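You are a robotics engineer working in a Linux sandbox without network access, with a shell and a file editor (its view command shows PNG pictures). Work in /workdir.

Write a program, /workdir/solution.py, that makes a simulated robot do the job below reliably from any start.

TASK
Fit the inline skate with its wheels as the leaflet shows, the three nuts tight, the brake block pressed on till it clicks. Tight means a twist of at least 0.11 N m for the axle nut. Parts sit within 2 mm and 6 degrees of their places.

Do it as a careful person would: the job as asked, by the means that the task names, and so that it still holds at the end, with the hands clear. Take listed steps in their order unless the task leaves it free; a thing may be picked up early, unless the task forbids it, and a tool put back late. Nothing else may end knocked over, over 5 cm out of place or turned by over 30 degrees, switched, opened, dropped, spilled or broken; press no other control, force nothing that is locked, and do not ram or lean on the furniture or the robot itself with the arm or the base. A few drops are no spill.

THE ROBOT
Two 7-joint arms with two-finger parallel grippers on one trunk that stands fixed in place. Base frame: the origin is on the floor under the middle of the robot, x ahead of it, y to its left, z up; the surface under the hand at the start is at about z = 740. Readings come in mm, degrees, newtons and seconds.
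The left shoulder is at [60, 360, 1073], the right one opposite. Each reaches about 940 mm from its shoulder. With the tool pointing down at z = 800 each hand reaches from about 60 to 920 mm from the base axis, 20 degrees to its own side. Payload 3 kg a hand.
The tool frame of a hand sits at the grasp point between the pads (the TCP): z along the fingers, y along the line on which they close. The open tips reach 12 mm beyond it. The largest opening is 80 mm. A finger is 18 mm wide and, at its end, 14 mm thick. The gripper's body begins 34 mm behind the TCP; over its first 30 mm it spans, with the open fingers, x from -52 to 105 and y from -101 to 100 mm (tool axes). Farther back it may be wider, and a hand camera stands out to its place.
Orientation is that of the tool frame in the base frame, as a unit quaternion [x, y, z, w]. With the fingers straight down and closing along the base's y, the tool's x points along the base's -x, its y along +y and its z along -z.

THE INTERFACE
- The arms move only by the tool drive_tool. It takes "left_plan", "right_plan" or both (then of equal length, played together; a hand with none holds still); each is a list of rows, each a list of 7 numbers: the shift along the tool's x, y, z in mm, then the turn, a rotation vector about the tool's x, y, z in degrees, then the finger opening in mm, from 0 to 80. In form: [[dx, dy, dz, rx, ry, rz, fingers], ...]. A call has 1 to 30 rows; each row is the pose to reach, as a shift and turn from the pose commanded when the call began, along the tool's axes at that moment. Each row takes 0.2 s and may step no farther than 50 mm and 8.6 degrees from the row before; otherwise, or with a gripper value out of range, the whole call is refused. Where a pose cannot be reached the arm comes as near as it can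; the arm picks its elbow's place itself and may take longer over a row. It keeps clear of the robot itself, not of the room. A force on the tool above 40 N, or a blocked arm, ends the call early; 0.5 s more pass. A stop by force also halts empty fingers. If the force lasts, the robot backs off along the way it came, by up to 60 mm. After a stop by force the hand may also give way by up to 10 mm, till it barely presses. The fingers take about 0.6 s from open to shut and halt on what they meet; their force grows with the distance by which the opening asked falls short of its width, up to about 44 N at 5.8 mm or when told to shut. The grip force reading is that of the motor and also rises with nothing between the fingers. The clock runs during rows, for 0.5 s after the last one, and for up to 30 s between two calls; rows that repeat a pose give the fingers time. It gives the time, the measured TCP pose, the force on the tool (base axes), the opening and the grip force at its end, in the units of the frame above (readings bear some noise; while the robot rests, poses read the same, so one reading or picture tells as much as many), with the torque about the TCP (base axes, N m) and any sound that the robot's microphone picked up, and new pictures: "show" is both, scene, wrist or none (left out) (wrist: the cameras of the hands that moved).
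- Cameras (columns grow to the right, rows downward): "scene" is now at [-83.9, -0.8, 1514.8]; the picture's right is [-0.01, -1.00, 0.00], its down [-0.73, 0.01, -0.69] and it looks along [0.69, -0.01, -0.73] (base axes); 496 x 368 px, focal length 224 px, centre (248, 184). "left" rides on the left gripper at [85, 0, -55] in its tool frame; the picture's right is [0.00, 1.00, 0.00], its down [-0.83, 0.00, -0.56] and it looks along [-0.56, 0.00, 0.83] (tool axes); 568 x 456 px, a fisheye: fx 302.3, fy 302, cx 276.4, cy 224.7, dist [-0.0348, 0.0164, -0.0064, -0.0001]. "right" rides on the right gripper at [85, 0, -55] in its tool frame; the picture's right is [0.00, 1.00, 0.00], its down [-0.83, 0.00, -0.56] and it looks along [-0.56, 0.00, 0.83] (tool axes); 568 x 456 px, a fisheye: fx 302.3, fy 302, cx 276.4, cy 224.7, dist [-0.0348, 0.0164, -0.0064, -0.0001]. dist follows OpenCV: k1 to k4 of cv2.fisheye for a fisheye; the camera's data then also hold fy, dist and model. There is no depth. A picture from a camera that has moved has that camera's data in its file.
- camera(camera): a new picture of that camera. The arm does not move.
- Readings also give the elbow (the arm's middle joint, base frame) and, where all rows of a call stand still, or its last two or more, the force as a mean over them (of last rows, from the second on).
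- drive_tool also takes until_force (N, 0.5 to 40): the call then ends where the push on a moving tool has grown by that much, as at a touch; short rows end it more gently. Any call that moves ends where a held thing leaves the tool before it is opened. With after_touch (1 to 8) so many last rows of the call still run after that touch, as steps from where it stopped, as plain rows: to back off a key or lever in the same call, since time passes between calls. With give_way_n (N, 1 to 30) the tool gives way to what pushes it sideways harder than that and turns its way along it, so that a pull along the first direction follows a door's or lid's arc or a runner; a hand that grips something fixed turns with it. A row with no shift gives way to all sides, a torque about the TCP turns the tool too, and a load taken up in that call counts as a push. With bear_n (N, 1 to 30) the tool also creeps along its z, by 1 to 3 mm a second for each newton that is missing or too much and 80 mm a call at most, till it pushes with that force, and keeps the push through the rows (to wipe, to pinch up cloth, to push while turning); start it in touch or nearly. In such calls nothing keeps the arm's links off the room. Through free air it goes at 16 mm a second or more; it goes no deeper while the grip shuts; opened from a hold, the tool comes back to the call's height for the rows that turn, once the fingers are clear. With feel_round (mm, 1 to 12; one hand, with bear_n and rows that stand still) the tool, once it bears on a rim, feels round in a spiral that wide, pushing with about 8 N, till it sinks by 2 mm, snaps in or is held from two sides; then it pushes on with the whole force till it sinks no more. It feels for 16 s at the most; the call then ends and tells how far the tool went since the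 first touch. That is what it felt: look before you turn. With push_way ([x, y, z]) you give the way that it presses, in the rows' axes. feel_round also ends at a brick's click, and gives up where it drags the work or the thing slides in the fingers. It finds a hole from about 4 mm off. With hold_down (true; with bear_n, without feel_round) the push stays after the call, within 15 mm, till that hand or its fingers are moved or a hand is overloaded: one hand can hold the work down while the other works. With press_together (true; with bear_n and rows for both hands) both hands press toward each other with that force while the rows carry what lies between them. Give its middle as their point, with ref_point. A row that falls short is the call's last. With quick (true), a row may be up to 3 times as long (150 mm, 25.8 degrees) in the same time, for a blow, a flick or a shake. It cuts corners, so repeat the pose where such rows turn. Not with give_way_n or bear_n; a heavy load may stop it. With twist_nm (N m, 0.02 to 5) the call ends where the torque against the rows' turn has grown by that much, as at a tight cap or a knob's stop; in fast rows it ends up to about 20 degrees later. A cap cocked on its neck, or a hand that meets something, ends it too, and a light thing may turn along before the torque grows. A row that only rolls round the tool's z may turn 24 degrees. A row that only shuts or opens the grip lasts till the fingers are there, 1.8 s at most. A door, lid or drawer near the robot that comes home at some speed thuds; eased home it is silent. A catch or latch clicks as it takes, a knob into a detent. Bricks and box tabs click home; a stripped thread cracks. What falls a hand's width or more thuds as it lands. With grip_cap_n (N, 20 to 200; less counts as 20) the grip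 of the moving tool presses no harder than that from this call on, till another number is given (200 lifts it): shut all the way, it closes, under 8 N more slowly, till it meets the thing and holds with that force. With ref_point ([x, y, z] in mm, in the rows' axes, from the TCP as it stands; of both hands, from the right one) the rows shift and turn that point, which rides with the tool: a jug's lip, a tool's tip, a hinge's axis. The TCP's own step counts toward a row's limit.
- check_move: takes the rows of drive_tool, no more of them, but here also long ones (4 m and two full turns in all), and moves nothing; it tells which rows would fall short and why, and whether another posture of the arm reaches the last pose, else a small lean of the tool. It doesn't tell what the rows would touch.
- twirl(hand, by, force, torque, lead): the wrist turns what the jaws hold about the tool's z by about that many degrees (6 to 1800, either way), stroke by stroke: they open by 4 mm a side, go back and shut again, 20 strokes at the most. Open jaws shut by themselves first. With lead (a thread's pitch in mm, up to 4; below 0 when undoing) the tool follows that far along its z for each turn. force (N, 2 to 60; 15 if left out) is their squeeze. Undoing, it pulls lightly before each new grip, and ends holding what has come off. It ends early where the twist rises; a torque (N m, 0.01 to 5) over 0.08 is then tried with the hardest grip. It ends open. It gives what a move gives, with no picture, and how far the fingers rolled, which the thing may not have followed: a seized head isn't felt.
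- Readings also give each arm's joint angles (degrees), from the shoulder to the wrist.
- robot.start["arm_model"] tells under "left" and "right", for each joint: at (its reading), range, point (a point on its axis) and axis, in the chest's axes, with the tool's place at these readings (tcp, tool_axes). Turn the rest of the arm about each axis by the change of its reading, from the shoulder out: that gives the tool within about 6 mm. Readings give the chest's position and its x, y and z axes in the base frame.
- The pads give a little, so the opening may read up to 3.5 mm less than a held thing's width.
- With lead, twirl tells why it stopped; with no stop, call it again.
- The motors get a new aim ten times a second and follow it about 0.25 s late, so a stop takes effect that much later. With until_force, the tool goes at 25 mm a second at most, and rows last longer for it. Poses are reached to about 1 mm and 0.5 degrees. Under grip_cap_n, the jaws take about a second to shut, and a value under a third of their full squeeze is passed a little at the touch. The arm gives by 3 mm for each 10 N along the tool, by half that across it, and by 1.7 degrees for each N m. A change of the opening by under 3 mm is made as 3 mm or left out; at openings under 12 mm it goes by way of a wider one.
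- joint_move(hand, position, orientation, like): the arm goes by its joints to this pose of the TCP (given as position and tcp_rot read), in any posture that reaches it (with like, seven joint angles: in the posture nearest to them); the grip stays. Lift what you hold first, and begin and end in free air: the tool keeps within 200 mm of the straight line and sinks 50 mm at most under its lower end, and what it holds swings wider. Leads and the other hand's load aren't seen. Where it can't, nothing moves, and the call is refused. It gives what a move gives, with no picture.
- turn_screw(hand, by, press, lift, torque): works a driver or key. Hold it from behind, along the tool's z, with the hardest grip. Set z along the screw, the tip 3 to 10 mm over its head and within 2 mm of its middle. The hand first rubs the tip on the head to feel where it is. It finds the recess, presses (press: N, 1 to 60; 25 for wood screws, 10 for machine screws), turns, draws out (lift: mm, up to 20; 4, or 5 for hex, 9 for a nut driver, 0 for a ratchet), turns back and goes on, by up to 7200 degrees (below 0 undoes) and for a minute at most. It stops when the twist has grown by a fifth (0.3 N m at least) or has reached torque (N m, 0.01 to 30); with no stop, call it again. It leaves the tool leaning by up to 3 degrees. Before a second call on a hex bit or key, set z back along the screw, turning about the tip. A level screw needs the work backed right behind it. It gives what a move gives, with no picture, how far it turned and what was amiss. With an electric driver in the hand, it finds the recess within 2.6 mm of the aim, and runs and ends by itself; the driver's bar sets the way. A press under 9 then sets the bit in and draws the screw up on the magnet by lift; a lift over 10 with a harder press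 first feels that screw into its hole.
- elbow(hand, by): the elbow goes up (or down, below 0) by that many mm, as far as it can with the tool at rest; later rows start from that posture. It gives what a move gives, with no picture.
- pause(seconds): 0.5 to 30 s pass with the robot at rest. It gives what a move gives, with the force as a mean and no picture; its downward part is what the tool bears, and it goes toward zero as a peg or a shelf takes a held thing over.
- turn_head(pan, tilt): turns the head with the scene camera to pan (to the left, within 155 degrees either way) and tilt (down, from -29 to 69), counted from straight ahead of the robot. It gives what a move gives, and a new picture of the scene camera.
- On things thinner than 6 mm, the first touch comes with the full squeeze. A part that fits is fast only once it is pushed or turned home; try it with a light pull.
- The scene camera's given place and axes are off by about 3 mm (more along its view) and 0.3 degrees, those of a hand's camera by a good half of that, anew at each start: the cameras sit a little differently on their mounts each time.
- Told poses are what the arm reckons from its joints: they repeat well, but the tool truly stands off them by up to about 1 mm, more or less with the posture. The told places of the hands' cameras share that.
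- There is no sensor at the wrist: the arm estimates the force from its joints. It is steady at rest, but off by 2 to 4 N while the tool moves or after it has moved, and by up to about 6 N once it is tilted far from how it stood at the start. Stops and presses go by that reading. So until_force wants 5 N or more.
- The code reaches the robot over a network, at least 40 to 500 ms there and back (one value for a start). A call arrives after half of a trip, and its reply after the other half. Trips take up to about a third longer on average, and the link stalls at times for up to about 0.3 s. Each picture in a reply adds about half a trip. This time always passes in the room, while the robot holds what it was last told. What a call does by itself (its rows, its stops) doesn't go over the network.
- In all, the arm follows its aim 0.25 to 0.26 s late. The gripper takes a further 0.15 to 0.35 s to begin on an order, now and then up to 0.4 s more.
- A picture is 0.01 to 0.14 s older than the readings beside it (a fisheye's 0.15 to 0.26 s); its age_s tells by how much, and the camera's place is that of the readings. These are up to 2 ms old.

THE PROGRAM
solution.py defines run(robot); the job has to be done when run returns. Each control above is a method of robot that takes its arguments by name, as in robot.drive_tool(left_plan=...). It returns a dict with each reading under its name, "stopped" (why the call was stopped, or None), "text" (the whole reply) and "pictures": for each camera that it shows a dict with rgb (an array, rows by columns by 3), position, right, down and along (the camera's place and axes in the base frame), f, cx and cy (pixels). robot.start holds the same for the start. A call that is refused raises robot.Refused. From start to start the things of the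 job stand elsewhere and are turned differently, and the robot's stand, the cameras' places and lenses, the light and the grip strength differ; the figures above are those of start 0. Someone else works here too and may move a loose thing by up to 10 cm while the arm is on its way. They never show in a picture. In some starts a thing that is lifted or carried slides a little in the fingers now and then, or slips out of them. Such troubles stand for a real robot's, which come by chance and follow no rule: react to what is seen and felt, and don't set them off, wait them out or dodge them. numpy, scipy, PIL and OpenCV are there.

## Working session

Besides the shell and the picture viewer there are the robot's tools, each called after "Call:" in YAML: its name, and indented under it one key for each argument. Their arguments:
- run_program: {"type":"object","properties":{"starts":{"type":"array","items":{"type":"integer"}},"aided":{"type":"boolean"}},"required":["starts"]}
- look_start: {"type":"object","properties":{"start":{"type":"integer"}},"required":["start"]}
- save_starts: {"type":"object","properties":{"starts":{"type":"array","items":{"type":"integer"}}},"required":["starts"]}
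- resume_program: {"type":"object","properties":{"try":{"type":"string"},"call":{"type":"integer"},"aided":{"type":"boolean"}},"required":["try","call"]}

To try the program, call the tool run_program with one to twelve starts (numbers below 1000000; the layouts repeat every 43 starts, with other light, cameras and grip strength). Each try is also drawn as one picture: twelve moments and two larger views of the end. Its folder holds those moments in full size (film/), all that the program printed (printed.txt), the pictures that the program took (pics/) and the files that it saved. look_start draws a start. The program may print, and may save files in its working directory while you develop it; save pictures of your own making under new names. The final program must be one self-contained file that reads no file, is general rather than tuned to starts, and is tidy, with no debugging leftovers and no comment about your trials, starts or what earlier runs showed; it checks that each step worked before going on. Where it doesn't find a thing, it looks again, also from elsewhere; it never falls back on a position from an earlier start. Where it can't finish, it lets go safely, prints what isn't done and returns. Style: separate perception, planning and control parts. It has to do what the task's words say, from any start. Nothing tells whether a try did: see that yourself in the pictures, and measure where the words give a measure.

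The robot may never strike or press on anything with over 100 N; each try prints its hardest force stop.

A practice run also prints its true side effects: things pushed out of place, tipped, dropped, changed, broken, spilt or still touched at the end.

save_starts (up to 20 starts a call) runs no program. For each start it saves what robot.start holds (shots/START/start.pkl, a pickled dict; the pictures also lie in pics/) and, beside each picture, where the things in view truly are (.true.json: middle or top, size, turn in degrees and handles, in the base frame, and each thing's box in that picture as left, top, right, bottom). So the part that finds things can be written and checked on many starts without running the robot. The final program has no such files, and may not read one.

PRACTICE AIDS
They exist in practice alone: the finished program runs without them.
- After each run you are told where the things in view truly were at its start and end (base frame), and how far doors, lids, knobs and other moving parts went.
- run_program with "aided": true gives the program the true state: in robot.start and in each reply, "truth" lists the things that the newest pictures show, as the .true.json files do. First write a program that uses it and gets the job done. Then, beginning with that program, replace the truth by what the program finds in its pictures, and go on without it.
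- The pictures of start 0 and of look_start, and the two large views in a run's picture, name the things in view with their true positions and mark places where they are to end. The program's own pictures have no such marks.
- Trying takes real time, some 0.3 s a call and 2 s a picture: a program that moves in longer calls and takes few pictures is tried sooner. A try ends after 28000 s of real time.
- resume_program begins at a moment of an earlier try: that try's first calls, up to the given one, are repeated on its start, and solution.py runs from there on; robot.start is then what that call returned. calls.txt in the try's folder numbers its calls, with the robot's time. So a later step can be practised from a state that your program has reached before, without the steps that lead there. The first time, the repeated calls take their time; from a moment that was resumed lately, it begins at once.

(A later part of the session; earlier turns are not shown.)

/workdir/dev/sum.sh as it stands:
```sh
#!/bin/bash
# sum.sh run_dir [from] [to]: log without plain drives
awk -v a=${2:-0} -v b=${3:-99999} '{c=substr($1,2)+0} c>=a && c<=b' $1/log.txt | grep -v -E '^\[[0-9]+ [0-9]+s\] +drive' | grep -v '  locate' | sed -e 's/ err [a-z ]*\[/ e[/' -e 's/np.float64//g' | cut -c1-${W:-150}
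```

Call:
run_program:
  starts: [20,21,22,23,24,25,26,27,28,29,30,31]
  aided: false

```text
start 20: the program ran to its end; ended at 1410 s after 796 calls; force stops 0; side effects: none; picture: runs/035_start20/film.png
truly, at the start (base frame, mm): wheel bearing middle [495.0, 75.0, 763.0], turned -90.0 degrees; wheel bearing middle [555.0, 75.0, 763.0], turned -90.0 degrees; bearing spacer middle [615.0, 75.0, 765.0], turned -90.0 degrees; skate wheel middle [598.0, -330.0, 764.0], turned 141.0 degrees; axle washer middle [675.0, 75.0, 765.0], turned -90.0 degrees; wheel bearing middle [495.0, 140.0, 763.0], turned -90.0 degrees; wheel bearing middle [555.0, 140.0, 763.0], turned -90.0 degrees; bearing spacer middle [615.0, 140.0, 765.0], turned -90.0 degrees; skate wheel middle [746.0, -385.0, 764.0], turned -179.0 degrees; axle washer middle [675.0, 140.0, 765.0], turned -90.0 degrees; wheel bearing middle [495.0, 205.0, 763.0], turned -90.0 degrees; wheel bearing middle [555.0, 205.0, 763.0], turned -90.0 degrees; bearing spacer middle [615.0, 205.0, 765.0], turned -90.0 degrees; skate wheel middle [749.0, -516.0, 764.0], turned -145.0 degrees; axle washer middle [675.0, 205.0, 765.0], turned -90.0 degrees; frame plate middle [495.0, -140.0, 764.0], turned -90.0 degrees
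truly, at the end (base frame, mm): skate wheel middle [596.0, -72.0, 802.0], turned 98.0 degrees; axle washer middle [596.0, -232.0, 820.0], turned -137.0 degrees; skate wheel middle [596.0, -152.0, 802.0], turned -179.0 degrees; axle washer middle [596.0, -152.0, 820.0], turned -90.0 degrees; skate wheel middle [596.0, -232.0, 802.0], turned -143.0 degrees; axle washer middle [596.0, -72.0, 819.0], turned -115.0 degrees; frame plate middle [597.0, -152.0, 817.0], turned -90.0 degrees; axle nut middle [596.0, -152.0, 829.0], turned 143.0 degrees; axle nut middle [596.0, -72.0, 829.0], turned 143.0 degrees; axle nut middle [596.0, -232.0, 829.0], turned 145.0 degrees; brake block middle [592.0, -14.0, 803.0], turned -62.0 degrees; blue football shirt middle [816.0, 400.0, 782.0], its own corners (two of the hem, then the upper outer ends) [[752.0, 408.0, 746.0], [831.0, 425.0, 745.0], [844.0, 327.0, 770.0], [761.0, 451.0, 745.0]], the middle of its top edge [908.0, 340.0, 746.0], 15% lying open
Trying again, as the bearing slipped out of the right hand
The skate is fitted.
calls 796 robot time 1409.5 real min 65.7

start 21: the program ran to its end; ended at 2404 s after 1284 calls; force stops 0; side effects: none; picture: runs/035_start21/film.png
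truly, at the start (base frame, mm): wheel bearing middle [645.0, 125.0, 763.0], turned -90.0 degrees; wheel bearing middle [705.0, 125.0, 763.0], turned -90.0 degrees; bearing spacer middle [765.0, 125.0, 765.0], turned -90.0 degrees; skate wheel middle [786.0, -536.0, 762.0], turned 151.0 degrees; axle washer middle [825.0, 125.0, 765.0], turned -90.0 degrees; wheel bearing middle [645.0, 190.0, 763.0], turned -90.0 degrees; wheel bearing middle [705.0, 190.0, 763.0], turned -90.0 degrees; bearing spacer middle [765.0, 190.0, 765.0], turned -90.0 degrees; skate wheel middle [903.0, -314.0, 764.0], turned 119.0 degrees; axle washer middle [825.0, 190.0, 765.0], turned -90.0 degrees; wheel bearing middle [645.0, 255.0, 763.0], turned -90.0 degrees; wheel bearing middle [705.0, 255.0, 763.0], turned -90.0 degrees; bearing spacer middle [765.0, 255.0, 765.0], turned -90.0 degrees; skate wheel middle [797.0, -423.0, 764.0], turned 119.0 degrees; axle washer middle [825.0, 255.0, 765.0], turned -90.0 degrees; frame plate middle [645.0, -90.0, 764.0], turned -90.0 degrees
truly, at the end (base frame, mm): skate wheel middle [738.0, -187.0, 802.0], turned 123.0 degrees; axle washer middle [738.0, -187.0, 820.0], turned -136.0 degrees; skate wheel middle [738.0, -27.0, 802.0], turned 89.0 degrees; axle washer middle [738.0, -107.0, 819.0], turned -111.0 degrees; skate wheel middle [737.0, -107.0, 802.0], turned 114.0 degrees; axle washer middle [737.0, -27.0, 819.0], turned -115.0 degrees; frame plate middle [738.0, -108.0, 816.0], turned -90.0 degrees; axle nut middle [738.0, -27.0, 835.0], turned -30.0 degrees; axle nut middle [738.0, -107.0, 829.0], turned 74.0 degrees; axle nut middle [738.0, -187.0, 829.0], turned -19.0 degrees; brake block middle [655.0, -480.0, 764.0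], turned -70.0 degrees
Trying again, as the spacer slipped out of the right hand
Trying again, as the left arm does not get to its place
Trying again, as the left arm does not get to its place
Trying again, as the left arm does not get to its place
Trying again, as the left arm does not get to its place
Trying again, as the left arm does not get to its place
Trying again, as the left arm does not get to its place
Stopped, as the nut does not go onto the heel axle.
Not done: nut on the heel axle, brake block on the brake stud.
calls 1284 robot time 2404.0 real min 75.3

start 22: the program ran to its end; ended at 1033 s after 676 calls; force stops 0; side effects: none; picture: runs/035_start22/film.png
truly, at the start (base frame, mm): wheel bearing middle [495.0, 125.0, 763.0], turned -90.0 degrees; wheel bearing middle [555.0, 125.0, 763.0], turned -90.0 degrees; bearing spacer middle [615.0, 125.0, 765.0], turned -90.0 degrees; skate wheel middle [778.0, -399.0, 764.0], turned -78.0 degrees; axle washer middle [675.0, 125.0, 765.0], turned -90.0 degrees; wheel bearing middle [495.0, 190.0, 763.0], turned -90.0 degrees; wheel bearing middle [555.0, 190.0, 763.0], turned -90.0 degrees; bearing spacer middle [615.0, 190.0, 765.0], turned -90.0 degrees; skate wheel middle [713.0, -495.0, 764.0], turned -133.0 degrees; axle washer middle [675.0, 190.0, 765.0], turned -90.0 degrees; wheel bearing middle [495.0, 255.0, 763.0], turned -90.0 degrees; wheel bearing middle [555.0, 255.0, 763.0], turned -90.0 degrees; bearing spacer middle [615.0, 255.0, 765.0], turned -90.0 degrees; skate wheel middle [613.0, -497.0, 764.0], turned 116.0 degrees; axle washer middle [675.0, 255.0, 765.0], turned -90.0 degrees; frame plate middle [495.0, -90.0, 764.0], turned -90.0 degrees
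truly, at the end (base frame, mm): wheel bearing middle [596.0, -21.0, 811.0], turned -90.0 degrees; skate wheel middle [596.0, -20.0, 802.0], turned -80.0 degrees; axle washer middle [675.0, 125.0, 765.0], turned -90.0 degrees; wheel bearing middle [597.0, -181.0, 811.0], turned -25.0 degrees; skate wheel middle [597.0, -181.0, 802.0], turned -133.0 degrees; axle washer middle [675.0, 190.0, 765.0], turned -90.0 degrees; wheel bearing middle [596.0, -101.0, 811.0], turned -90.0 degrees; skate wheel middle [596.0, -101.0, 802.0], turned 117.0 degrees; axle washer middle [675.0, 255.0, 765.0], turned -90.0 degrees; frame plate middle [548.0, -121.0, 754.0], turned -95.0 degrees; axle nut middle [459.0, -361.0, 760.0], turned 2.0 degrees; axle nut middle [635.0, -380.0, 760.0], turned 60.0 degrees; axle nut middle [594.0, -313.0, 760.0], turned -15.0 degrees; brake block middle [554.0, -407.0, 764.0], turned 138.0 degrees; blue football shirt middle [816.0, 450.0, 782.0], its own corners (two of the hem, then the upper outer ends) [[752.0, 458.0, 746.0], [831.0, 475.0, 745.0], [844.0, 377.0, 770.0], [761.0, 501.0, 745.0]], the middle of its top edge [908.0, 390.0, 746.0], 15% lying open
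Trying again, as the wheel slipped out of the right hand
Trying again, as the bearing slipped out of the left hand
Trying again, as the plate slipped out of the right hand
Stopped, as no plate could be picked up.
Not done: plate on the middle axle, washer on the middle axle, washer on the toe axle, washer on the heel axle, nut on the middle axle, nut on the toe axle, nut
calls 676 robot time 1032.6 real min 26.3

start 23: the program ran to its end; ended at 1425 s after 752 calls; force stops 0; side effects: none; picture: runs/035_start23/film.png
truly, at the start (base frame, mm): wheel bearing middle [545.0, 75.0, 763.0], turned -90.0 degrees; wheel bearing middle [605.0, 75.0, 763.0], turned -90.0 degrees; bearing spacer middle [665.0, 75.0, 765.0], turned -90.0 degrees; skate wheel middle [490.0, -465.0, 760.0], turned 117.0 degrees; axle washer middle [725.0, 75.0, 765.0], turned -90.0 degrees; wheel bearing middle [545.0, 140.0, 763.0], turned -90.0 degrees; wheel bearing middle [605.0, 140.0, 763.0], turned -90.0 degrees; bearing spacer middle [665.0, 140.0, 765.0], turned -90.0 degrees; skate wheel middle [803.0, -396.0, 764.0], turned 127.0 degrees; axle washer middle [725.0, 140.0, 765.0], turned -90.0 degrees; wheel bearing middle [545.0, 205.0, 763.0], turned -90.0 degrees; wheel bearing middle [605.0, 205.0, 763.0], turned -90.0 degrees; bearing spacer middle [665.0, 205.0, 765.0], turned -90.0 degrees; skate wheel middle [654.0, -573.0, 764.0], turned -173.0 degrees; axle washer middle [725.0, 205.0, 765.0], turned -90.0 degrees; frame plate middle [545.0, -140.0, 764.0], turned -90.0 degrees
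truly, at the end (base frame, mm): skate wheel middle [646.0, -73.0, 802.0], turned 122.0 degrees; axle washer middle [646.0, -73.0, 820.0], turned -45.0 degrees; skate wheel middle [646.0, -232.0, 802.0], turned 126.0 degrees; axle washer middle [646.0, -153.0, 820.0], turned -97.0 degrees; skate wheel middle [646.0, -152.0, 802.0], turned -172.0 degrees; axle washer middle [646.0, -232.0, 820.0], turned -68.0 degrees; frame plate middle [646.0, -153.0, 817.0], turned -90.0 degrees; axle nut middle [646.0, -152.0, 829.0], turned -147.0 degrees; axle nut middle [646.0, -232.0, 829.0], turned -142.0 degrees; axle nut middle [646.0, -72.0, 829.0], turned 146.0 degrees; brake block middle [642.0, -14.0, 803.0], turned -59.0 degrees
The skate is fitted.
calls 752 robot time 1425.2 real min 67.4

start 24: the program ran to its end; ended at 1675 s after 771 calls; force stops 0; side effects: none; picture: runs/035_start24/film.png
truly, at the start (base frame, mm): wheel bearing middle [495.0, 125.0, 763.0], turned -90.0 degrees; wheel bearing middle [555.0, 125.0, 763.0], turned -90.0 degrees; bearing spacer middle [615.0, 125.0, 765.0], turned -90.0 degrees; skate wheel middle [672.0, -297.0, 764.0], turned -90.0 degrees; axle washer middle [675.0, 125.0, 765.0], turned -90.0 degrees; wheel bearing middle [495.0, 190.0, 763.0], turned -90.0 degrees; wheel bearing middle [555.0, 190.0, 763.0], turned -90.0 degrees; bearing spacer middle [615.0, 190.0, 765.0], turned -90.0 degrees; skate wheel middle [745.0, -505.0, 764.0], turned 23.0 degrees; axle washer middle [675.0, 190.0, 765.0], turned -90.0 degrees; wheel bearing middle [495.0, 255.0, 763.0], turned -90.0 degrees; wheel bearing middle [555.0, 255.0, 763.0], turned -90.0 degrees; bearing spacer middle [615.0, 255.0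, 765.0], turned -90.0 degrees; skate wheel middle [578.0, -358.0, 764.0], turned -7.0 degrees; axle washer middle [675.0, 255.0, 765.0], turned -90.0 degrees; frame plate middle [495.0, -90.0, 764.0], turned -90.0 degrees
truly, at the end (base frame, mm): skate wheel middle [596.0, -22.0, 802.0], turned -152.0 degrees; axle washer middle [597.0, -22.0, 820.0], turned -45.0 degrees; skate wheel middle [596.0, -182.0, 802.0], turned 22.0 degrees; axle washer middle [596.0, -102.0, 819.0], turned -93.0 degrees; skate wheel middle [596.0, -102.0, 802.0], turned -11.0 degrees; axle washer middle [596.0, -182.0, 819.0], turned -113.0 degrees; frame plate middle [596.0, -102.0, 816.0], turned -90.0 degrees; axle nut middle [597.0, -22.0, 829.0], turned 99.0 degrees; axle nut middle [596.0, -102.0, 829.0], turned -159.0 degrees; axle nut middle [596.0, -182.0, 829.0], turned 12.0 degrees; brake block middle [593.0, 36.0, 803.0], turned -21.0 degrees; blue football shirt middle [816.0, 450.0, 782.0], its own corners (two of the hem, then the upper outer ends) [[752.0, 458.0, 746.0], [831.0, 475.0, 745.0], [844.0, 377.0, 770.0], [761.0, 501.0, 745.0]], the middle of its top edge [908.0, 390.0, 746.0], 15% lying open
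The skate is fitted.
calls 771 robot time 1675.0 real min 72.9

start 25: the program ran to its end; ended at 1431 s after 717 calls; force stops 0; side effects: none; picture: runs/035_start25/film.png
truly, at the start (base frame, mm): wheel bearing middle [545.0, 125.0, 763.0], turned -90.0 degrees; wheel bearing middle [605.0, 125.0, 763.0], turned -90.0 degrees; bearing spacer middle [665.0, 125.0, 765.0], turned -90.0 degrees; skate wheel middle [502.0, -354.0, 764.0], turned 78.0 degrees; axle washer middle [725.0, 125.0, 765.0], turned -90.0 degrees; wheel bearing middle [545.0, 190.0, 763.0], turned -90.0 degrees; wheel bearing middle [605.0, 190.0, 763.0], turned -90.0 degrees; bearing spacer middle [665.0, 190.0, 765.0], turned -90.0 degrees; skate wheel middle [597.0, -496.0, 764.0], turned -73.0 degrees; axle washer middle [725.0, 190.0, 765.0], turned -90.0 degrees; wheel bearing middle [545.0, 255.0, 763.0], turned -90.0 degrees; wheel bearing middle [605.0, 255.0, 763.0], turned -90.0 degrees; bearing spacer middle [665.0, 255.0, 765.0], turned -90.0 degrees; skate wheel middle [760.0, -318.0, 764.0], turned -28.0 degrees; axle washer middle [725.0, 255.0, 765.0], turned -90.0 degrees; frame plate middle [545.0, -90.0, 764.0], turned -90.0 degrees
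truly, at the end (base frame, mm): skate wheel middle [645.0, -103.0, 802.0], turned 78.0 degrees; axle washer middle [646.0, -23.0, 820.0], turned -45.0 degrees; skate wheel middle [646.0, -183.0, 802.0], turned -74.0 degrees; axle washer middle [646.0, -103.0, 820.0], turned -90.0 degrees; skate wheel middle [645.0, -24.0, 802.0], turned -28.0 degrees; frame plate middle [646.0, -103.0, 817.0], turned -90.0 degrees; axle nut middle [646.0, -103.0, 829.0], turned -90.0 degrees; axle nut middle [646.0, -183.0, 829.0], turned 40.0 degrees; axle nut middle [646.0, -23.0, 829.0], turned 92.0 degrees; brake block middle [641.0, 35.0, 803.0], turned -9.0 degrees
The skate is fitted.
calls 717 robot time 1431.0 real min 61.5

start 26: the program ran to its end; ended at 1594 s after 826 calls; force stops 0; side effects: none; picture: runs/035_start26/film.png
truly, at the start (base frame, mm): wheel bearing middle [495.0, 175.0, 763.0], turned -90.0 degrees; wheel bearing middle [555.0, 175.0, 763.0], turned -90.0 degrees; bearing spacer middle [615.0, 175.0, 765.0], turned -90.0 degrees; skate wheel middle [655.0, -245.0, 764.0], turned -90.0 degrees; axle washer middle [675.0, 175.0, 765.0], turned -90.0 degrees; wheel bearing middle [495.0, 240.0, 763.0], turned -90.0 degrees; wheel bearing middle [555.0, 240.0, 763.0], turned -90.0 degrees; bearing spacer middle [615.0, 240.0, 765.0], turned -90.0 degrees; skate wheel middle [747.0, -422.0, 764.0], turned 21.0 degrees; axle washer middle [675.0, 240.0, 765.0], turned -90.0 degrees; wheel bearing middle [495.0, 305.0, 763.0], turned -90.0 degrees; wheel bearing middle [555.0, 305.0, 763.0], turned -90.0 degrees; bearing spacer middle [615.0, 305.0, 765.0], turned -90.0 degrees; skate wheel middle [654.0, -389.0, 764.0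], turned -180.0 degrees; axle washer middle [675.0, 305.0, 765.0], turned -90.0 degrees; frame plate middle [495.0, -40.0, 764.0], turned -90.0 degrees
truly, at the end (base frame, mm): skate wheel middle [596.0, 27.0, 802.0], turned -180.0 degrees; axle washer middle [596.0, 28.0, 820.0], turned -169.0 degrees; skate wheel middle [596.0, -132.0, 802.0], turned 17.0 degrees; axle washer middle [596.0, -52.0, 820.0], turned -92.0 degrees; skate wheel middle [596.0, -52.0, 802.0], turned 180.0 degrees; axle washer middle [597.0, -132.0, 819.0], turned -112.0 degrees; frame plate middle [597.0, -52.0, 817.0], turned -90.0 degrees; axle nut middle [596.0, -132.0, 829.0], turned 147.0 degrees; axle nut middle [596.0, 28.0, 829.0], turned 120.0 degrees; axle nut middle [596.0, -52.0, 829.0], turned -161.0 degrees; brake block middle [592.0, 86.0, 803.0], turned -126.0 degrees; blue football shirt middle [816.0, 500.0, 782.0], its own corners (two of the hem, then the upper outer ends) [[752.0, 507.0, 746.0], [831.0, 524.0, 745.0], [844.0, 426.0, 770.0], [761.0, 551.0, 745.0]], the middle of its top edge [909.0, 440.0, 746.0], 15% lying open
Trying again, as the washer slipped out of the left hand
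Trying again, as the nut slipped out of the right hand
The skate is fitted.
calls 826 robot time 1594.2 real min 65.8

start 27: the program ran to its end; ended at 1530 s after 877 calls; force stops 0; side effects: none; picture: runs/035_start27/film.png
truly, at the start (base frame, mm): wheel bearing middle [495.0, 225.0, 763.0], turned -90.0 degrees; wheel bearing middle [555.0, 225.0, 763.0], turned -90.0 degrees; bearing spacer middle [615.0, 225.0, 765.0], turned -90.0 degrees; skate wheel middle [697.0, -206.0, 764.0], turned 150.0 degrees; axle washer middle [675.0, 225.0, 765.0], turned -90.0 degrees; wheel bearing middle [495.0, 290.0, 763.0], turned -90.0 degrees; wheel bearing middle [555.0, 290.0, 763.0], turned -90.0 degrees; bearing spacer middle [615.0, 290.0, 765.0], turned -90.0 degrees; skate wheel middle [566.0, -307.0, 764.0], turned 74.0 degrees; axle washer middle [675.0, 290.0, 765.0], turned -90.0 degrees; wheel bearing middle [495.0, 355.0, 763.0], turned -90.0 degrees; wheel bearing middle [555.0, 355.0, 763.0], turned -90.0 degrees; bearing spacer middle [615.0, 355.0, 765.0], turned -90.0 degrees; skate wheel middle [676.0, -399.0, 764.0], turned -145.0 degrees; axle washer middle [675.0, 355.0, 765.0], turned -90.0 degrees; frame plate middle [495.0, 10.0, 764.0], turned -90.0 degrees
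truly, at the end (base frame, mm): skate wheel middle [585.0, 71.0, 802.0], turned 175.0 degrees; axle washer middle [586.0, -88.0, 820.0], turned -135.0 degrees; skate wheel middle [586.0, -89.0, 802.0], turned 57.0 degrees; axle washer middle [586.0, -9.0, 820.0], turned -111.0 degrees; skate wheel middle [586.0, -9.0, 802.0], turned -144.0 degrees; axle washer middle [586.0, 71.0, 820.0], turned -106.0 degrees; frame plate middle [587.0, -9.0, 817.0], turned -90.0 degrees; axle nut middle [586.0, -9.0, 829.0], turned 106.0 degrees; axle nut middle [585.0, 71.0, 829.0], turned 107.0 degrees; axle nut middle [587.0, -89.0, 829.0], turned 13.0 degrees; brake block middle [580.0, 129.0, 803.0], turned 144.0 degrees; blue football shirt middle [816.0, 550.0, 782.0], its own corners (two of the hem, then the upper outer ends) [[752.0, 557.0, 746.0], [831.0, 574.0, 745.0], [844.0, 476.0, 770.0], [761.0, 601.0, 745.0]], the middle of its top edge [909.0, 490.0, 746.0], 15% lying open
Trying again, as the spacer slipped out of the left hand
The skate is fitted.
calls 877 robot time 1529.7 real min 67.7

start 28: the program ran to its end; ended at 1798 s after 839 calls; force stops 0; side effects: none; picture: runs/035_start28/film.png
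truly, at the start (base frame, mm): wheel bearing middle [545.0, 125.0, 763.0], turned -90.0 degrees; wheel bearing middle [605.0, 125.0, 763.0], turned -90.0 degrees; bearing spacer middle [665.0, 125.0, 765.0], turned -90.0 degrees; skate wheel middle [787.0, -300.0, 764.0], turned 119.0 degrees; axle washer middle [725.0, 125.0, 765.0], turned -90.0 degrees; wheel bearing middle [545.0, 190.0, 763.0], turned -90.0 degrees; wheel bearing middle [605.0, 190.0, 763.0], turned -90.0 degrees; bearing spacer middle [665.0, 190.0, 765.0], turned -90.0 degrees; skate wheel middle [668.0, -317.0, 764.0], turned -68.0 degrees; axle washer middle [725.0, 190.0, 765.0], turned -90.0 degrees; wheel bearing middle [545.0, 255.0, 763.0], turned -90.0 degrees; wheel bearing middle [605.0, 255.0, 763.0], turned -90.0 degrees; bearing spacer middle [665.0, 255.0, 765.0], turned -90.0 degrees; skate wheel middle [634.0, -405.0, 764.0], turned -6.0 degrees; axle washer middle [725.0, 255.0, 765.0], turned -90.0 degrees; frame plate middle [545.0, -90.0, 764.0], turned -90.0 degrees
truly, at the end (base frame, mm): skate wheel middle [646.0, -181.0, 802.0], turned 118.0 degrees; axle washer middle [647.0, -21.0, 820.0], turned 25.0 degrees; skate wheel middle [646.0, -21.0, 802.0], turned -80.0 degrees; axle washer middle [646.0, -101.0, 820.0], turned -99.0 degrees; skate wheel middle [646.0, -101.0, 802.0], turned -7.0 degrees; axle washer middle [646.0, -181.0, 820.0], turned -113.0 degrees; frame plate middle [647.0, -101.0, 817.0], turned -90.0 degrees; axle nut middle [646.0, -101.0, 829.0], turned -125.0 degrees; axle nut middle [646.0, -181.0, 829.0], turned -24.0 degrees; axle nut middle [647.0, -21.0, 829.0], turned 92.0 degrees; brake block middle [642.0, 37.0, 803.0], turned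 -72.0 degrees
Trying again, as the washer slipped out of the left hand
Trying again, as the washer slipped out of the left hand
Trying again, as the nut slipped out of the right hand
The skate is fitted.
calls 839 robot time 1797.6 real min 67.5

start 29: the program ran to its end; ended at 1917 s after 924 calls; force stops 0; side effects: none; picture: runs/035_start29/film.png
truly, at the start (base frame, mm): wheel bearing middle [645.0, 175.0, 763.0], turned -90.0 degrees; wheel bearing middle [705.0, 175.0, 763.0], turned -90.0 degrees; bearing spacer middle [765.0, 175.0, 765.0], turned -90.0 degrees; skate wheel middle [840.0, -249.0, 764.0], turned 44.0 degrees; axle washer middle [825.0, 175.0, 765.0], turned -90.0 degrees; wheel bearing middle [645.0, 240.0, 763.0], turned -90.0 degrees; wheel bearing middle [705.0, 240.0, 763.0], turned -90.0 degrees; bearing spacer middle [765.0, 240.0, 765.0], turned -90.0 degrees; skate wheel middle [891.0, -363.0, 764.0], turned 26.0 degrees; axle washer middle [825.0, 240.0, 765.0], turned -90.0 degrees; wheel bearing middle [645.0, 305.0, 763.0], turned -90.0 degrees; wheel bearing middle [705.0, 305.0, 763.0], turned -90.0 degrees; bearing spacer middle [765.0, 305.0, 765.0], turned -90.0 degrees; skate wheel middle [794.0, -402.0, 764.0], turned -19.0 degrees; axle washer middle [825.0, 305.0, 765.0], turned -90.0 degrees; frame plate middle [645.0, -40.0, 764.0], turned -90.0 degrees
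truly, at the end (base frame, mm): skate wheel middle [748.0, -131.0, 802.0], turned 72.0 degrees; skate wheel middle [749.0, 28.0, 802.0], turned 26.0 degrees; skate wheel middle [749.0, -51.0, 802.0], turned -19.0 degrees; frame plate middle [749.0, -51.0, 817.0], turned -90.0 degrees; axle nut middle [749.0, -51.0, 829.0], turned -24.0 degrees; axle nut middle [748.0, -131.0, 829.0], turned 18.0 degrees; axle nut middle [749.0, 29.0, 829.0], turned -179.0 degrees; brake block middle [745.0, 87.0, 803.0], turned 37.0 degrees
The skate is fitted.
calls 924 robot time 1916.4 real min 77.0

start 30: the program ran to its end; ended at 1497 s after 759 calls; force stops 0; side effects: none; picture: runs/035_start30/film.png
truly, at the start (base frame, mm): wheel bearing middle [595.0, 75.0, 763.0], turned -90.0 degrees; wheel bearing middle [655.0, 75.0, 763.0], turned -90.0 degrees; bearing spacer middle [715.0, 75.0, 765.0], turned -90.0 degrees; skate wheel middle [688.0, -342.0, 764.0], turned -19.0 degrees; axle washer middle [775.0, 75.0, 765.0], turned -90.0 degrees; wheel bearing middle [595.0, 140.0, 763.0], turned -90.0 degrees; wheel bearing middle [655.0, 140.0, 763.0], turned -90.0 degrees; bearing spacer middle [715.0, 140.0, 765.0], turned -90.0 degrees; skate wheel middle [680.0, -429.0, 764.0], turned 10.0 degrees; axle washer middle [775.0, 140.0, 765.0], turned -90.0 degrees; wheel bearing middle [595.0, 205.0, 763.0], turned -90.0 degrees; wheel bearing middle [655.0, 205.0, 763.0], turned -90.0 degrees; bearing spacer middle [715.0, 205.0, 765.0], turned -90.0 degrees; skate wheel middle [713.0, -527.0, 764.0], turned 28.0 degrees; axle washer middle [775.0, 205.0, 765.0], turned -90.0 degrees; frame plate middle [595.0, -140.0, 764.0], turned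 -90.0 degrees
truly, at the end (base frame, mm): skate wheel middle [696.0, -72.0, 802.0], turned -53.0 degrees; axle washer middle [696.0, -71.0, 820.0], turned -43.0 degrees; skate wheel middle [696.0, -231.0, 802.0], turned -20.0 degrees; skate wheel middle [696.0, -151.0, 802.0], turned 27.0 degrees; frame plate middle [696.0, -151.0, 817.0], turned -90.0 degrees; axle nut middle [696.0, -71.0, 829.0], turned 146.0 degrees; axle nut middle [696.0, -151.0, 829.0], turned -90.0 degrees; brake block middle [692.0, -13.0, 803.0], turned 133.0 degrees
The skate is fitted.
calls 759 robot time 1496.5 real min 66.0

start 31: the program ran to its end; ended at 1435 s after 766 calls; force stops 0; side effects: none; picture: runs/035_start31/film.png
truly, at the start (base frame, mm): wheel bearing middle [545.0, 175.0, 763.0], turned -90.0 degrees; wheel bearing middle [605.0, 175.0, 763.0], turned -90.0 degrees; bearing spacer middle [665.0, 175.0, 765.0], turned -90.0 degrees; skate wheel middle [792.0, -240.0, 764.0], turned 109.0 degrees; axle washer middle [725.0, 175.0, 765.0], turned -90.0 degrees; wheel bearing middle [545.0, 240.0, 763.0], turned -90.0 degrees; wheel bearing middle [605.0, 240.0, 763.0], turned -90.0 degrees; bearing spacer middle [665.0, 240.0, 765.0], turned -90.0 degrees; skate wheel middle [561.0, -340.0, 765.0], turned -8.0 degrees; axle washer middle [725.0, 240.0, 765.0], turned -90.0 degrees; wheel bearing middle [545.0, 305.0, 763.0], turned -90.0 degrees; wheel bearing middle [605.0, 305.0, 763.0], turned -90.0 degrees; bearing spacer middle [665.0, 305.0, 765.0], turned -90.0 degrees; skate wheel middle [702.0, -467.0, 764.0], turned 98.0 degrees; axle washer middle [725.0, 305.0, 765.0], turned -90.0 degrees; frame plate middle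 [545.0, -40.0, 764.0], turned -90.0 degrees
truly, at the end (base frame, mm): skate wheel middle [646.0, 28.0, 802.0], turned 126.0 degrees; axle washer middle [646.0, 28.0, 820.0], turned -40.0 degrees; skate wheel middle [645.0, -132.0, 802.0], turned 36.0 degrees; axle washer middle [646.0, -52.0, 819.0], turned -68.0 degrees; skate wheel middle [646.0, -52.0, 802.0], turned 98.0 degrees; axle washer middle [646.0, -132.0, 819.0], turned -69.0 degrees; frame plate middle [646.0, -52.0, 816.0], turned -90.0 degrees; axle nut middle [646.0, -52.0, 829.0], turned 122.0 degrees; axle nut middle [646.0, 28.0, 829.0], turned 12.0 degrees; axle nut middle [646.0, -132.0, 829.0], turned 67.0 degrees; brake block middle [641.0, 86.0, 803.0], turned -73.0 degrees
The skate is fitted.
calls 766 robot time 1434.8 real min 68.7
```

```bash
cd /workdir && grep -n "=====" runs/035_start22/log.txt | tail -3; W=170 dev/sum.sh runs/035_start22 | tail -75
```

```text
381:[350 562s] ===== upper bearing toe axle real 14 min
440:[407 640s] ===== upper bearing heel axle real 17 min
473:[437 682s] ===== plate middle axle real 18 min
[524 806s] recognise plate views 2 [ 53.2 -36.8   1.4] tilt 0.0 sup 0.59 n 94  
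[524 806s] detect plate wanted 1: [([53.2, -36.8, 2.0], 0)] (3.4s cpu)
[530 816s] recognise plate views 2 [-59.5 171.6  -2.4] tilt 4.5 sup 0.45 n 126  
[530 816s] recognise plate views 3 [-59.4  78.   -4.8] tilt 0.0 sup 0.40 n 181  
[530 816s] recognise plate views 3 [ -59.1 -150.4   -2.6] tilt 4.1 sup 0.41 n 160  
[530 816s] recognise plate views 2 [ -67.5 -244.4  -16.6] tilt 0.0 sup 0.33 n 105  
[530 816s] detect plate wanted 1: [([-59.1, -150.4, 3.2], 4)] (3.2s cpu)
[534 824s] recognise plate views 2 [ -63.4 -143.5    4.5] tilt 0.0 sup 0.35 n 131  
[536 826s] recognise plate views 3 [ -59.7 -142.2   -0.1] tilt 7.2 sup 0.49 n 188  
[538 829s] recognise plate views 3 [ -59.6 -142.5    0.1] tilt 6.5 sup 0.45 n 182  
[546 841s] pick plate right ok=False h90 t7 open 46 exact True rel 0 cost 0.0 
[550 844s] recognise plate views 2 [ -65.6 -137.6   -1.9] tilt 0.0 sup 0.36 n 131  
[552 846s] recognise plate views 3 [ -59.4 -135.1   -0.6] tilt 7.0 sup 0.49 n 186  
[554 848s] recognise plate views 3 [ -66.2 -140.9   -3.3] tilt 0.0 sup 0.00 n 0  
[560 856s] recognise plate views 3 [ -58.9 -151.7   -2.2] tilt 0.0 sup 0.39 n 216  
[560 856s] recognise plate views 3 [-66.9  44.2  -4.5] tilt 0.0 sup 0.33 n 196  
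[560 856s] recognise plate views 3 [ -58.9 -117.2   -2.5] tilt 0.0 sup 0.38 n 216  
[560 856s] recognise plate views 2 [-67.  150.9 -12.4] tilt 0.0 sup 0.27 n 100  
[560 856s] detect plate wanted 1: [([-58.9, -151.7, 2.0], 0)] (3.6s cpu)
[564 865s] recognise plate views 2 [ -65.4 -154.2   -1. ] tilt 0.0 sup 0.32 n 129  
[566 868s] recognise plate views 3 [ -59.4 -144.7    0.1] tilt 6.1 sup 0.44 n 187  
[568 870s] recognise plate views 3 [ -65.9 -146.    -3.6] tilt 0.0 sup 0.00 n 0  
[574 878s] recognise plate views 3 [ -58.  -166.6   -5.6] tilt 0.0 sup 0.33 n 216  
[574 878s] recognise plate views 3 [ -57.5 -132.1   -6.6] tilt 0.0 sup 0.32 n 216  
[574 878s] recognise plate views 3 [-66.8  32.1  -7.9] tilt 0.0 sup 0.32 n 196  
[574 878s] recognise plate views 3 [-66.8  32.1  -7.8] tilt 0.0 sup 0.32 n 196  
[574 878s] detect plate wanted 1: [] (3.7s cpu)
[582 888s] detect plate wanted 1: [] (3.4s cpu)
[590 902s] recognise plate views 2 [ -66.3 -157.6  -10.7] tilt 0.0 sup 0.38 n 122  
[590 902s] recognise plate views 2 [ -66.2 -127.4  -11. ] tilt 0.0 sup 0.40 n 124  
[590 902s] recognise plate views 3 [ 52.6 -50.3   1.3] tilt 0.0 sup 0.51 n 175  
[590 902s] detect plate wanted 1: [([52.6, -50.3, 2.0], 0)] (4.0s cpu)
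[596 913s] recognise plate views 3 [-59.1  57.3  -3.8] tilt 0.0 sup 0.41 n 187  
[596 913s] recognise plate views 2 [-59.2 170.3  -1.4] tilt 5.0 sup 0.46 n 116  
[596 913s] recognise plate views 3 [ -58.5 -165.5   -3.2] tilt 0.0 sup 0.39 n 163  
[596 913s] recognise plate views 3 [-59.2 130.7  -1.5] tilt 5.0 sup 0.46 n 164  
[596 913s] detect plate wanted 1: [([-59.2, 170.3, 3.6], 5)] (3.3s cpu)
[600 922s] recognise plate views 2 [-63.5 177.3   4.3] tilt 0.0 sup 0.34 n 131  
[602 924s] recognise plate views 3 [-59.9 178.1  -0.2] tilt 7.0 sup 0.47 n 189  
[604 926s] recognise plate views 3 [-59.9 175.9  -0. ] tilt 6.6 sup 0.44 n 182  
[609 934s] pick plate right ok=False h90 t7 open 46 exact True rel 0 cost 0.1 
[613 937s] recognise plate views 2 [-66.  175.   -1.2] tilt 0.0 sup 0.34 n 129  
[615 939s] recognise plate views 3 [-59.9 180.7  -0.2] tilt 6.3 sup 0.46 n 187  
[617 942s] recognise plate views 3 [-66.5 173.2  -3.3] tilt 0.0 sup 0.00 n 0  
[623 950s] recognise plate views 2 [-67.1 -86.7  -3.6] tilt 0.0 sup 0.31 n 85  
[623 950s] recognise plate views 3 [-67.2  32.2  -3.2] tilt 0.0 sup 0.31 n 180  
[623 950s] recognise plate views 3 [-67.2  38.6  -3.3] tilt 0.0 sup 0.34 n 185  
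[623 950s] recognise plate views 3 [-67.5  49.2 -12.8] tilt 0.0 sup 0.32 n 186  
[623 950s] detect plate wanted 1: [] (3.5s cpu)
[631 962s] recognise plate views 2 [ -58.8 -135.8   -3. ] tilt 0.0 sup 0.44 n 124  
[631 962s] detect plate wanted 1: [([-58.8, -135.8, 2.0], 0)] (3.6s cpu)
[635 971s] recognise plate views 2 [ -63.  -129.4    3.9] tilt 0.0 sup 0.36 n 129  
[637 973s] recognise plate views 3 [ -59.4 -128.5   -0.5] tilt 7.0 sup 0.49 n 187  
[639 975s] recognise plate views 3 [ -65.9 -131.7   -3.8] tilt 0.0 sup 0.00 n 0  
[645 983s] recognise plate views 3 [-66.9  51.2  -7.6] tilt 0.0 sup 0.32 n 195  
[645 983s] recognise plate views 3 [ -58.7 -123.    -3.8] tilt 0.0 sup 0.34 n 216  
[645 983s] recognise plate views 3 [ -58.4 -164.    -4.8] tilt 0.0 sup 0.30 n 214  
[645 983s] recognise plate views 3 [ -58.4 -158.1   -4.6] tilt 0.0 sup 0.31 n 214  
[645 983s] detect plate wanted 1: [] (3.9s cpu)
[653 994s] recognise plate views 2 [ -58.9 -159.9   -2.5] tilt 0.0 sup 0.45 n 134  
[653 994s] detect plate wanted 1: [([-58.9, -159.9, 2.0], 0)] (3.6s cpu)
[657 1003s] recognise plate views 2 [ -63.1 -157.     3.7] tilt 0.0 sup 0.37 n 131  
[659 1005s] recognise plate views 3 [ -59.5 -152.9   -0.3] tilt 7.3 sup 0.50 n 187  
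[661 1007s] recognise plate views 3 [ -66.  -158.6   -3.9] tilt 0.0 sup 0.00 n 0  
[667 1015s] recognise plate views 3 [ -58.1 -117.2   -5.7] tilt 0.0 sup 0.37 n 216  
[667 1015s] recognise plate views 3 [ -58.3 -171.    -4.8] tilt 0.0 sup 0.41 n 216  
[667 1015s] recognise plate views 3 [-66.9  20.8 -17.5] tilt 0.0 sup 0.35 n 195  
[667 1015s] recognise plate views 3 [-58.2 -89.9  -5.5] tilt 0.0 sup 0.37 n 216  
[667 1015s] detect plate wanted 1: [] (3.8s cpu)
[675 1026s] recognise plate views 2 [ -58.8 -160.1   -2.5] tilt 0.0 sup 0.45 n 134  
[675 1026s] recognise plate views 2 [ -58.8 -116.5   -3.2] tilt 0.0 sup 0.44 n 114  
[675 1026s] recognise plate views 2 [ 52.3 -49.5   0.2] tilt 0.0 sup 0.56 n 100  
[675 1026s] detect plate wanted 1: [([52.3, -49.5, 2.0], 0)] (3.7s cpu)
[675 1026s] PRINT Stopped, as no plate could be picked up.
[676 1033s] PRINT Not done: plate on the middle axle, washer on the middle axle, washer on the toe axle, washer on the heel axle, nut on the middle axle, nut on the toe a
```

View /workdir/runs/035_start22/film.png

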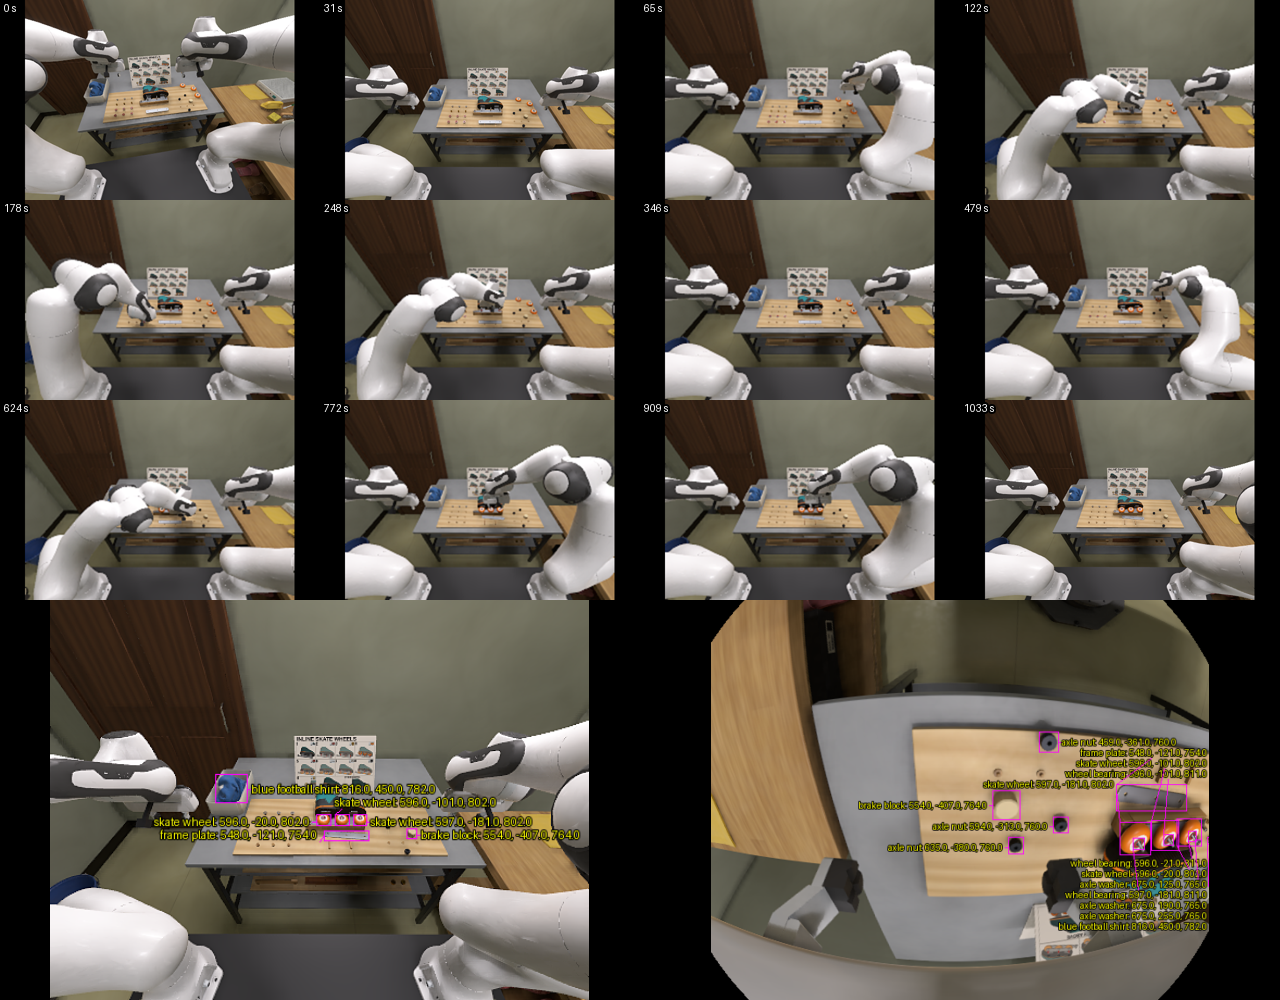

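```bash
cd /workdir; W=190 dev/sum.sh runs/035_start22 437 524 | head -60
```

```text
[437 682s] ===== plate middle axle real 18 min
[443 693s] recognise plate views 2 [ 1.1  0.2 12.2] tilt 0.0 sup 0.72 n 129  
[451 704s] check_load views 1 load [24.21  0.25 10.61] tilt 0.6 yaw 0.1 w 31.0  
[451 704s] pick plate right ok=True h90 t7 open 46 exact True rel 0 cost 8.4 
[452 706s] PRINT Trying again, as the plate slipped out of the right hand
[458 712s] find_on_post None 
[464 718s] recognise plate views 3 [ 54.1 -30.9   1.8] tilt 0.0 sup 0.84 n 216  
[464 718s] detect plate wanted 1: [([54.1, -30.9, 2.0], 0)] (2.9s cpu)
[470 725s] recognise plate views 3 [ 54.3 -30.9   2. ] tilt 0.0 sup 0.80 n 216  
[470 725s] detect plate wanted 1: [([54.3, -30.9, 2.0], 0)] (2.9s cpu)
[476 733s] recognise plate views 3 [-59.5  70.5  -4.9] tilt 0.0 sup 0.43 n 185  
[476 733s] recognise plate views 3 [ -59.1 -128.3   -4.4] tilt 0.0 sup 0.40 n 171  
[476 733s] recognise plate views 2 [-59.6 191.9  -2.1] tilt 4.6 sup 0.48 n 110  
[476 733s] recognise plate views 3 [-59.7 136.8  -3. ] tilt 4.7 sup 0.45 n 168  
[476 733s] detect plate wanted 1: [([-59.6, 191.9, 3.4], 5)] (3.3s cpu)
[480 742s] recognise plate views 2 [-64.7 192.6   6.6] tilt 0.0 sup 0.34 n 129  
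[482 744s] recognise plate views 3 [-59.8 199.   -0.3] tilt 7.0 sup 0.49 n 187  
[484 746s] recognise plate views 3 [-60.1 193.6  -0.1] tilt 0.0 sup 0.31 n 182  
[490 754s] recognise plate views 3 [-66.9  44.6  -6.3] tilt 0.0 sup 0.32 n 179  
[490 754s] recognise plate views 2 [-67.  -60.1  -6. ] tilt 0.0 sup 0.28 n 89  
[490 754s] recognise plate views 3 [-67. -38.  -6.] tilt 0.0 sup 0.00 n 0  
[490 754s] recognise plate views 3 [-67.  -38.1  -6. ] tilt 0.0 sup 0.00 n 0  
[490 754s] detect plate wanted 1: [] (3.1s cpu)
[498 766s] recognise plate views 2 [ 52.9 -36.7   0.4] tilt 0.0 sup 0.52 n 95  
[498 766s] detect plate wanted 1: [([52.9, -36.7, 2.0], 0)] (3.5s cpu)
[504 776s] recognise plate views 2 [-59.3 185.3  -0.9] tilt 4.7 sup 0.45 n 115  
[504 776s] recognise plate views 3 [ -59.  -135.4   -4.3] tilt 0.0 sup 0.37 n 172  
[504 776s] recognise plate views 3 [-59.3  69.9  -1.6] tilt 5.5 sup 0.48 n 183  
[504 776s] recognise plate views 3 [-59.3 139.5  -1. ] tilt 6.0 sup 0.47 n 166  
[504 776s] detect plate wanted 1: [([-59.3, 69.9, 4.1], 5)] (3.2s cpu)
[508 785s] recognise plate views 2 [-64.4  74.9   6.6] tilt 0.0 sup 0.37 n 131  
[510 787s] recognise plate views 3 [-64.1  74.7   6.5] tilt 0.0 sup 0.00 n 0  
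[516 795s] recognise plate views 3 [-66.8 -72.1  -6.6] tilt 0.0 sup 0.30 n 180  
[516 795s] recognise plate views 3 [-67.  259.6  -5.7] tilt 0.0 sup 0.33 n 194  
[516 795s] recognise plate views 2 [ -66.5 -185.9   -5. ] tilt 0.0 sup 0.33 n 88  
[516 795s] recognise plate views 3 [-66.7 -99.7  -6.3] tilt 0.0 sup 0.31 n 162  
[516 795s] detect plate wanted 1: [] (3.2s cpu)
[524 806s] recognise plate views 2 [ 53.2 -36.8   1.4] tilt 0.0 sup 0.59 n 94  
[524 806s] detect plate wanted 1: [([53.2, -36.8, 2.0], 0)] (3.4s cpu)
```

```bash
cd /workdir && cat src/e_detect.py
```

```text
@dataclass(frozen=True, eq=False)
class Thing:
    """A part that still lies about."""
    kind: Kind
    pose: Pose


def colour_response(views, kind, points, cell):
    """How much each point of a grid looks like a patch of a kind's colour, and at which turn of the patch."""
    inner, outer = kind.patch
    span = cell * int((outer + 12 + kind.length / 2) / cell)
    offsets = grid((-span, span + 1, -span, span + 1), cell)
    best, turns = np.zeros(points.shape[:2]), np.zeros(points.shape[:2])
    for view in views:
        way = view.camera.position - points
        seen = view.sees(points) & (way[..., 2] > 0.55 * np.linalg.norm(way, axis=-1))
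        match = seen * view.sample(view.colour_match(kind), view.project(points))
        for angle in range(-90, 90, 6) if kind.length else (0,):
            x, y, _ = Pose(vec(), turn('z', angle)).to_local(offsets).transpose(2, 0, 1)
            radius = np.hypot(x, np.maximum(np.abs(y) - kind.length / 2, 0))
            patch, border = (inner <= radius) & (radius <= outer), np.abs(radius - outer - 8) <= 3
            inside, *beside = (cv2.filter2D(match, -1, mask / mask.sum()) for mask in [patch] + [
                border & half for half in (x > 0, x < 0, y > 0, y < 0)])
            response = inside - np.max(beside, axis=0)
            turns = np.where(response > best, angle, turns)
            best = np.maximum(best, response)
    return best, turns


def colour_share(views, kind, pose):
    """How much of a part at this pose has the colour of its kind."""
    points = pose.to_world(np.vstack([circle(np.mean(kind.patch), 0.0, 12) + vec(y=y * kind.length) for y in (-0.3, 0.3)]))
    shares = [view.sample(view.colour_match(kind), view.project(points))[view.sees(points)] for view in views]
    return np.concatenate(shares + [[0.0]]).mean()


def find_kit(view):
    """The kit's frame, from the pattern of the six red bearings in one view, or None."""
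    marks = np.array([place for kind, place in PEGGED if kind is BEARING])
    middle, board, cell = marks.mean(axis=0), TABLE_HEIGHT + BOARD_THICKNESS, 1.5
    points = at_height(view.camera.position, board) + grid((-300, 400, -350, 350), cell, middle[2] + 3.5)
    response, _ = colour_response([view], BEARING, points, cell)
    response = np.minimum(ndimage.maximum_filter(response, 3), 0.5) + 0.2 * response
    best, frame = 0.0, None
    for yaw in range(-40, 41, 2):
        shifts = np.round(turn('z', yaw).apply(marks - middle)[:, :2] / cell).astype(int)
        score = np.mean([np.roll(response, -shift, axis=(0, 1)) for shift in shifts], axis=0)
        if score.max() > best:
            best = score.max()
            found = points[np.unravel_index(score.argmax(), score.shape)]
            frame = Pose(at_height(found - turn('z', yaw).apply(middle), board), turn('z', yaw))
    if frame is None:
        return None

    def supports(place):
        return np.array([locate([view], kind.shape, Pose(place.to_world(mark)), 3.0).support for kind, mark in PEGGED])

    one_peg_off = [frame.shifted(frame.rotation.apply(vec(x, y))) for x, y in ((60, 0), (-60, 0), (0, 65), (0, -65))]
    seen = supports(frame)
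    is_best = all(seen.sum() > supports(other).sum() for other in one_peg_off)
    return frame if is_best and np.sum(seen[:len(marks)] > 0.3) >= 5 else None


def find_leaflet(view, kit):
    """The leaflet's frame in a picture of the head's camera, or None."""
    stand = kit.compose(LEAFLET_STAND)
    best = max((locate([view], LEAFLET, Pose(stand.position, turn('z', yaw) * stand.rotation), LEAFLET_PLAY, spin=2.0)
                for yaw in range(-9, 10, 3)), key=lambda fit: fit.support)
    return best.pose if best.support > 0.45 else None


def block_is_reversed(views, pose):
    """Whether the dark hole of the brake block shows at the other end than this pose would have it."""
    evidence = 0.0
    for view, end in product(views, (-1, 1)):
        middle, face = (pose.to_world(circle(radius, end * BLOCK.height / 2, 12)) for radius in (2.0, 10.0))
        way = view.camera.position - middle[0]
        if end * way @ pose.axis > 0.4 * np.linalg.norm(way) and view.sees(middle).all():
            dark, light = (np.median(view.sample(view.rgb, view.project(ring))) + 6 for ring in (middle, face))
            evidence += end * (np.log(light / dark) - 0.45)
    return evidence > 0


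def recognise(views, kind, guess, reach, rise):
    """Finds a part near a guess, whichever way it lies. It has to show in every view."""
    def tried(rotation, slack, limit=np.inf):
        fit = locate(views, kind.shape, Pose(guess.position, rotation), min(reach, limit), rise, slack, slack)
        if fit.pose.tilt > 90 and not kind.has_top:
            fit = replace(fit, pose=Pose(fit.pose.position, fit.pose.rotation * turn('x', 180)))
        return fit

    def merit(fit):
        leans = LEVEL < fit.pose.tilt < 180 - LEVEL
        return (fit.support - 0.3 - 0.06 * leans) * fit.runs

    fits = [tried(turn('z', guess.yaw) if kind.length else Rotation.identity(), 3.0 if kind.length else 0.0)]
    if kind.has_top:
        fits.append(tried(turn('x', 180), 0.0))
    if not kind.length:
        fits.append(tried(guess.rotation, 8.0))
        is_there = any(colour_share([view], kind, guess) > 0.2 for view in views)
        if is_there and max(fit.support for fit in fits) < CLEAR_SUPPORT:
            leans = (15, 30) + (() if kind.is_flat else (90,)) + ((150,) if kind.has_top else ())
            fits += [tried(turn('z', way) * turn('y', lean), 8.0, 5.0) for lean in leans for way in range(0, 360, 30)]
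    best = max(fits, key=merit)
    if kind is BLOCK and block_is_reversed(views, best.pose):
        best = replace(best, pose=Pose(best.pose.position, best.pose.rotation * turn('x', 180)))
    if best.pose.tilt < LEVEL:
        level = Pose(best.pose.position, turn('z', best.pose.yaw))
        best = refine(views, kind.shape, level, (1, 1, 1, 0, 0, 1.0 if kind.length else 0))
    single = [refine([view], kind.shape, best.pose, (0.5, 0.5, 0.5, 0, 0, 0)) for view in views]
    return best if all(fit.support > 0.2 or fit.runs < 12 for fit in single) else Fit(best.pose)


def measure_post(views, post, reach):
    """Corrects the place of a post's tip if the views bear it out. Returns their support."""
    fit = locate(views, post.shape(), post.tip, reach, 1.5, 0.3)
    if fit.support > 0.3:
        post.tip = Pose(fit.pose.position, post.tip.rotation)
    return fit.support


def detect(views, kind, site, wanted):
    """Up to so many parts of a kind, not yet known to the site, that the views show."""
    cell = 3.0 if kind.length else 1.5
    places = grid(SEARCH_AREA, cell, kind.height / 2 + 3)
    places[..., 2] += site.floor_under(places)
    response, turns = colour_response(views, kind, site.kit.to_world(places), cell)
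    response[~site.may_hold_parts(places)] = 0
    peaks = (response == ndimage.maximum_filter(response, int(1.2 * kind.width / cell))) & (response > 0.2)
    fits = []
    for index in sorted(zip(*np.nonzero(peaks)), key=lambda index: -response[index])[:wanted + 3]:
        guess = site.kit.compose(Pose(places[index] - 3 * UP, turn('z', turns[index])))
        near = sorted((view for view in views if view.sees(guess.position[None])[0]),
                      key=lambda view: apart(view.camera.position, guess.position))[:3]
        if len(near) < 2 or any(apart(guess.position, fit.pose.position) < 0.7 * kind.width for fit in fits):
            continue
        fit = recognise(near, kind, guess, 7.0, 9.0)
        gap = site.height_over_floor(fit.pose.to_world(body_points(kind)))
        if fit.support > FAINT_SUPPORT and -6 < gap < 14 and colour_share(near, kind, fit.pose) > 0.3:
            fits.append(replace(fit, pose=fit.pose.shifted(-gap * UP)) if gap < 6 else fit)
        if sum(fit.support > CLEAR_SUPPORT for fit in fits) == wanted:
            break
    return [Thing(kind, fit.pose) for fit in sorted(fits, key=lambda fit: -fit.support)[:wanted]]
```

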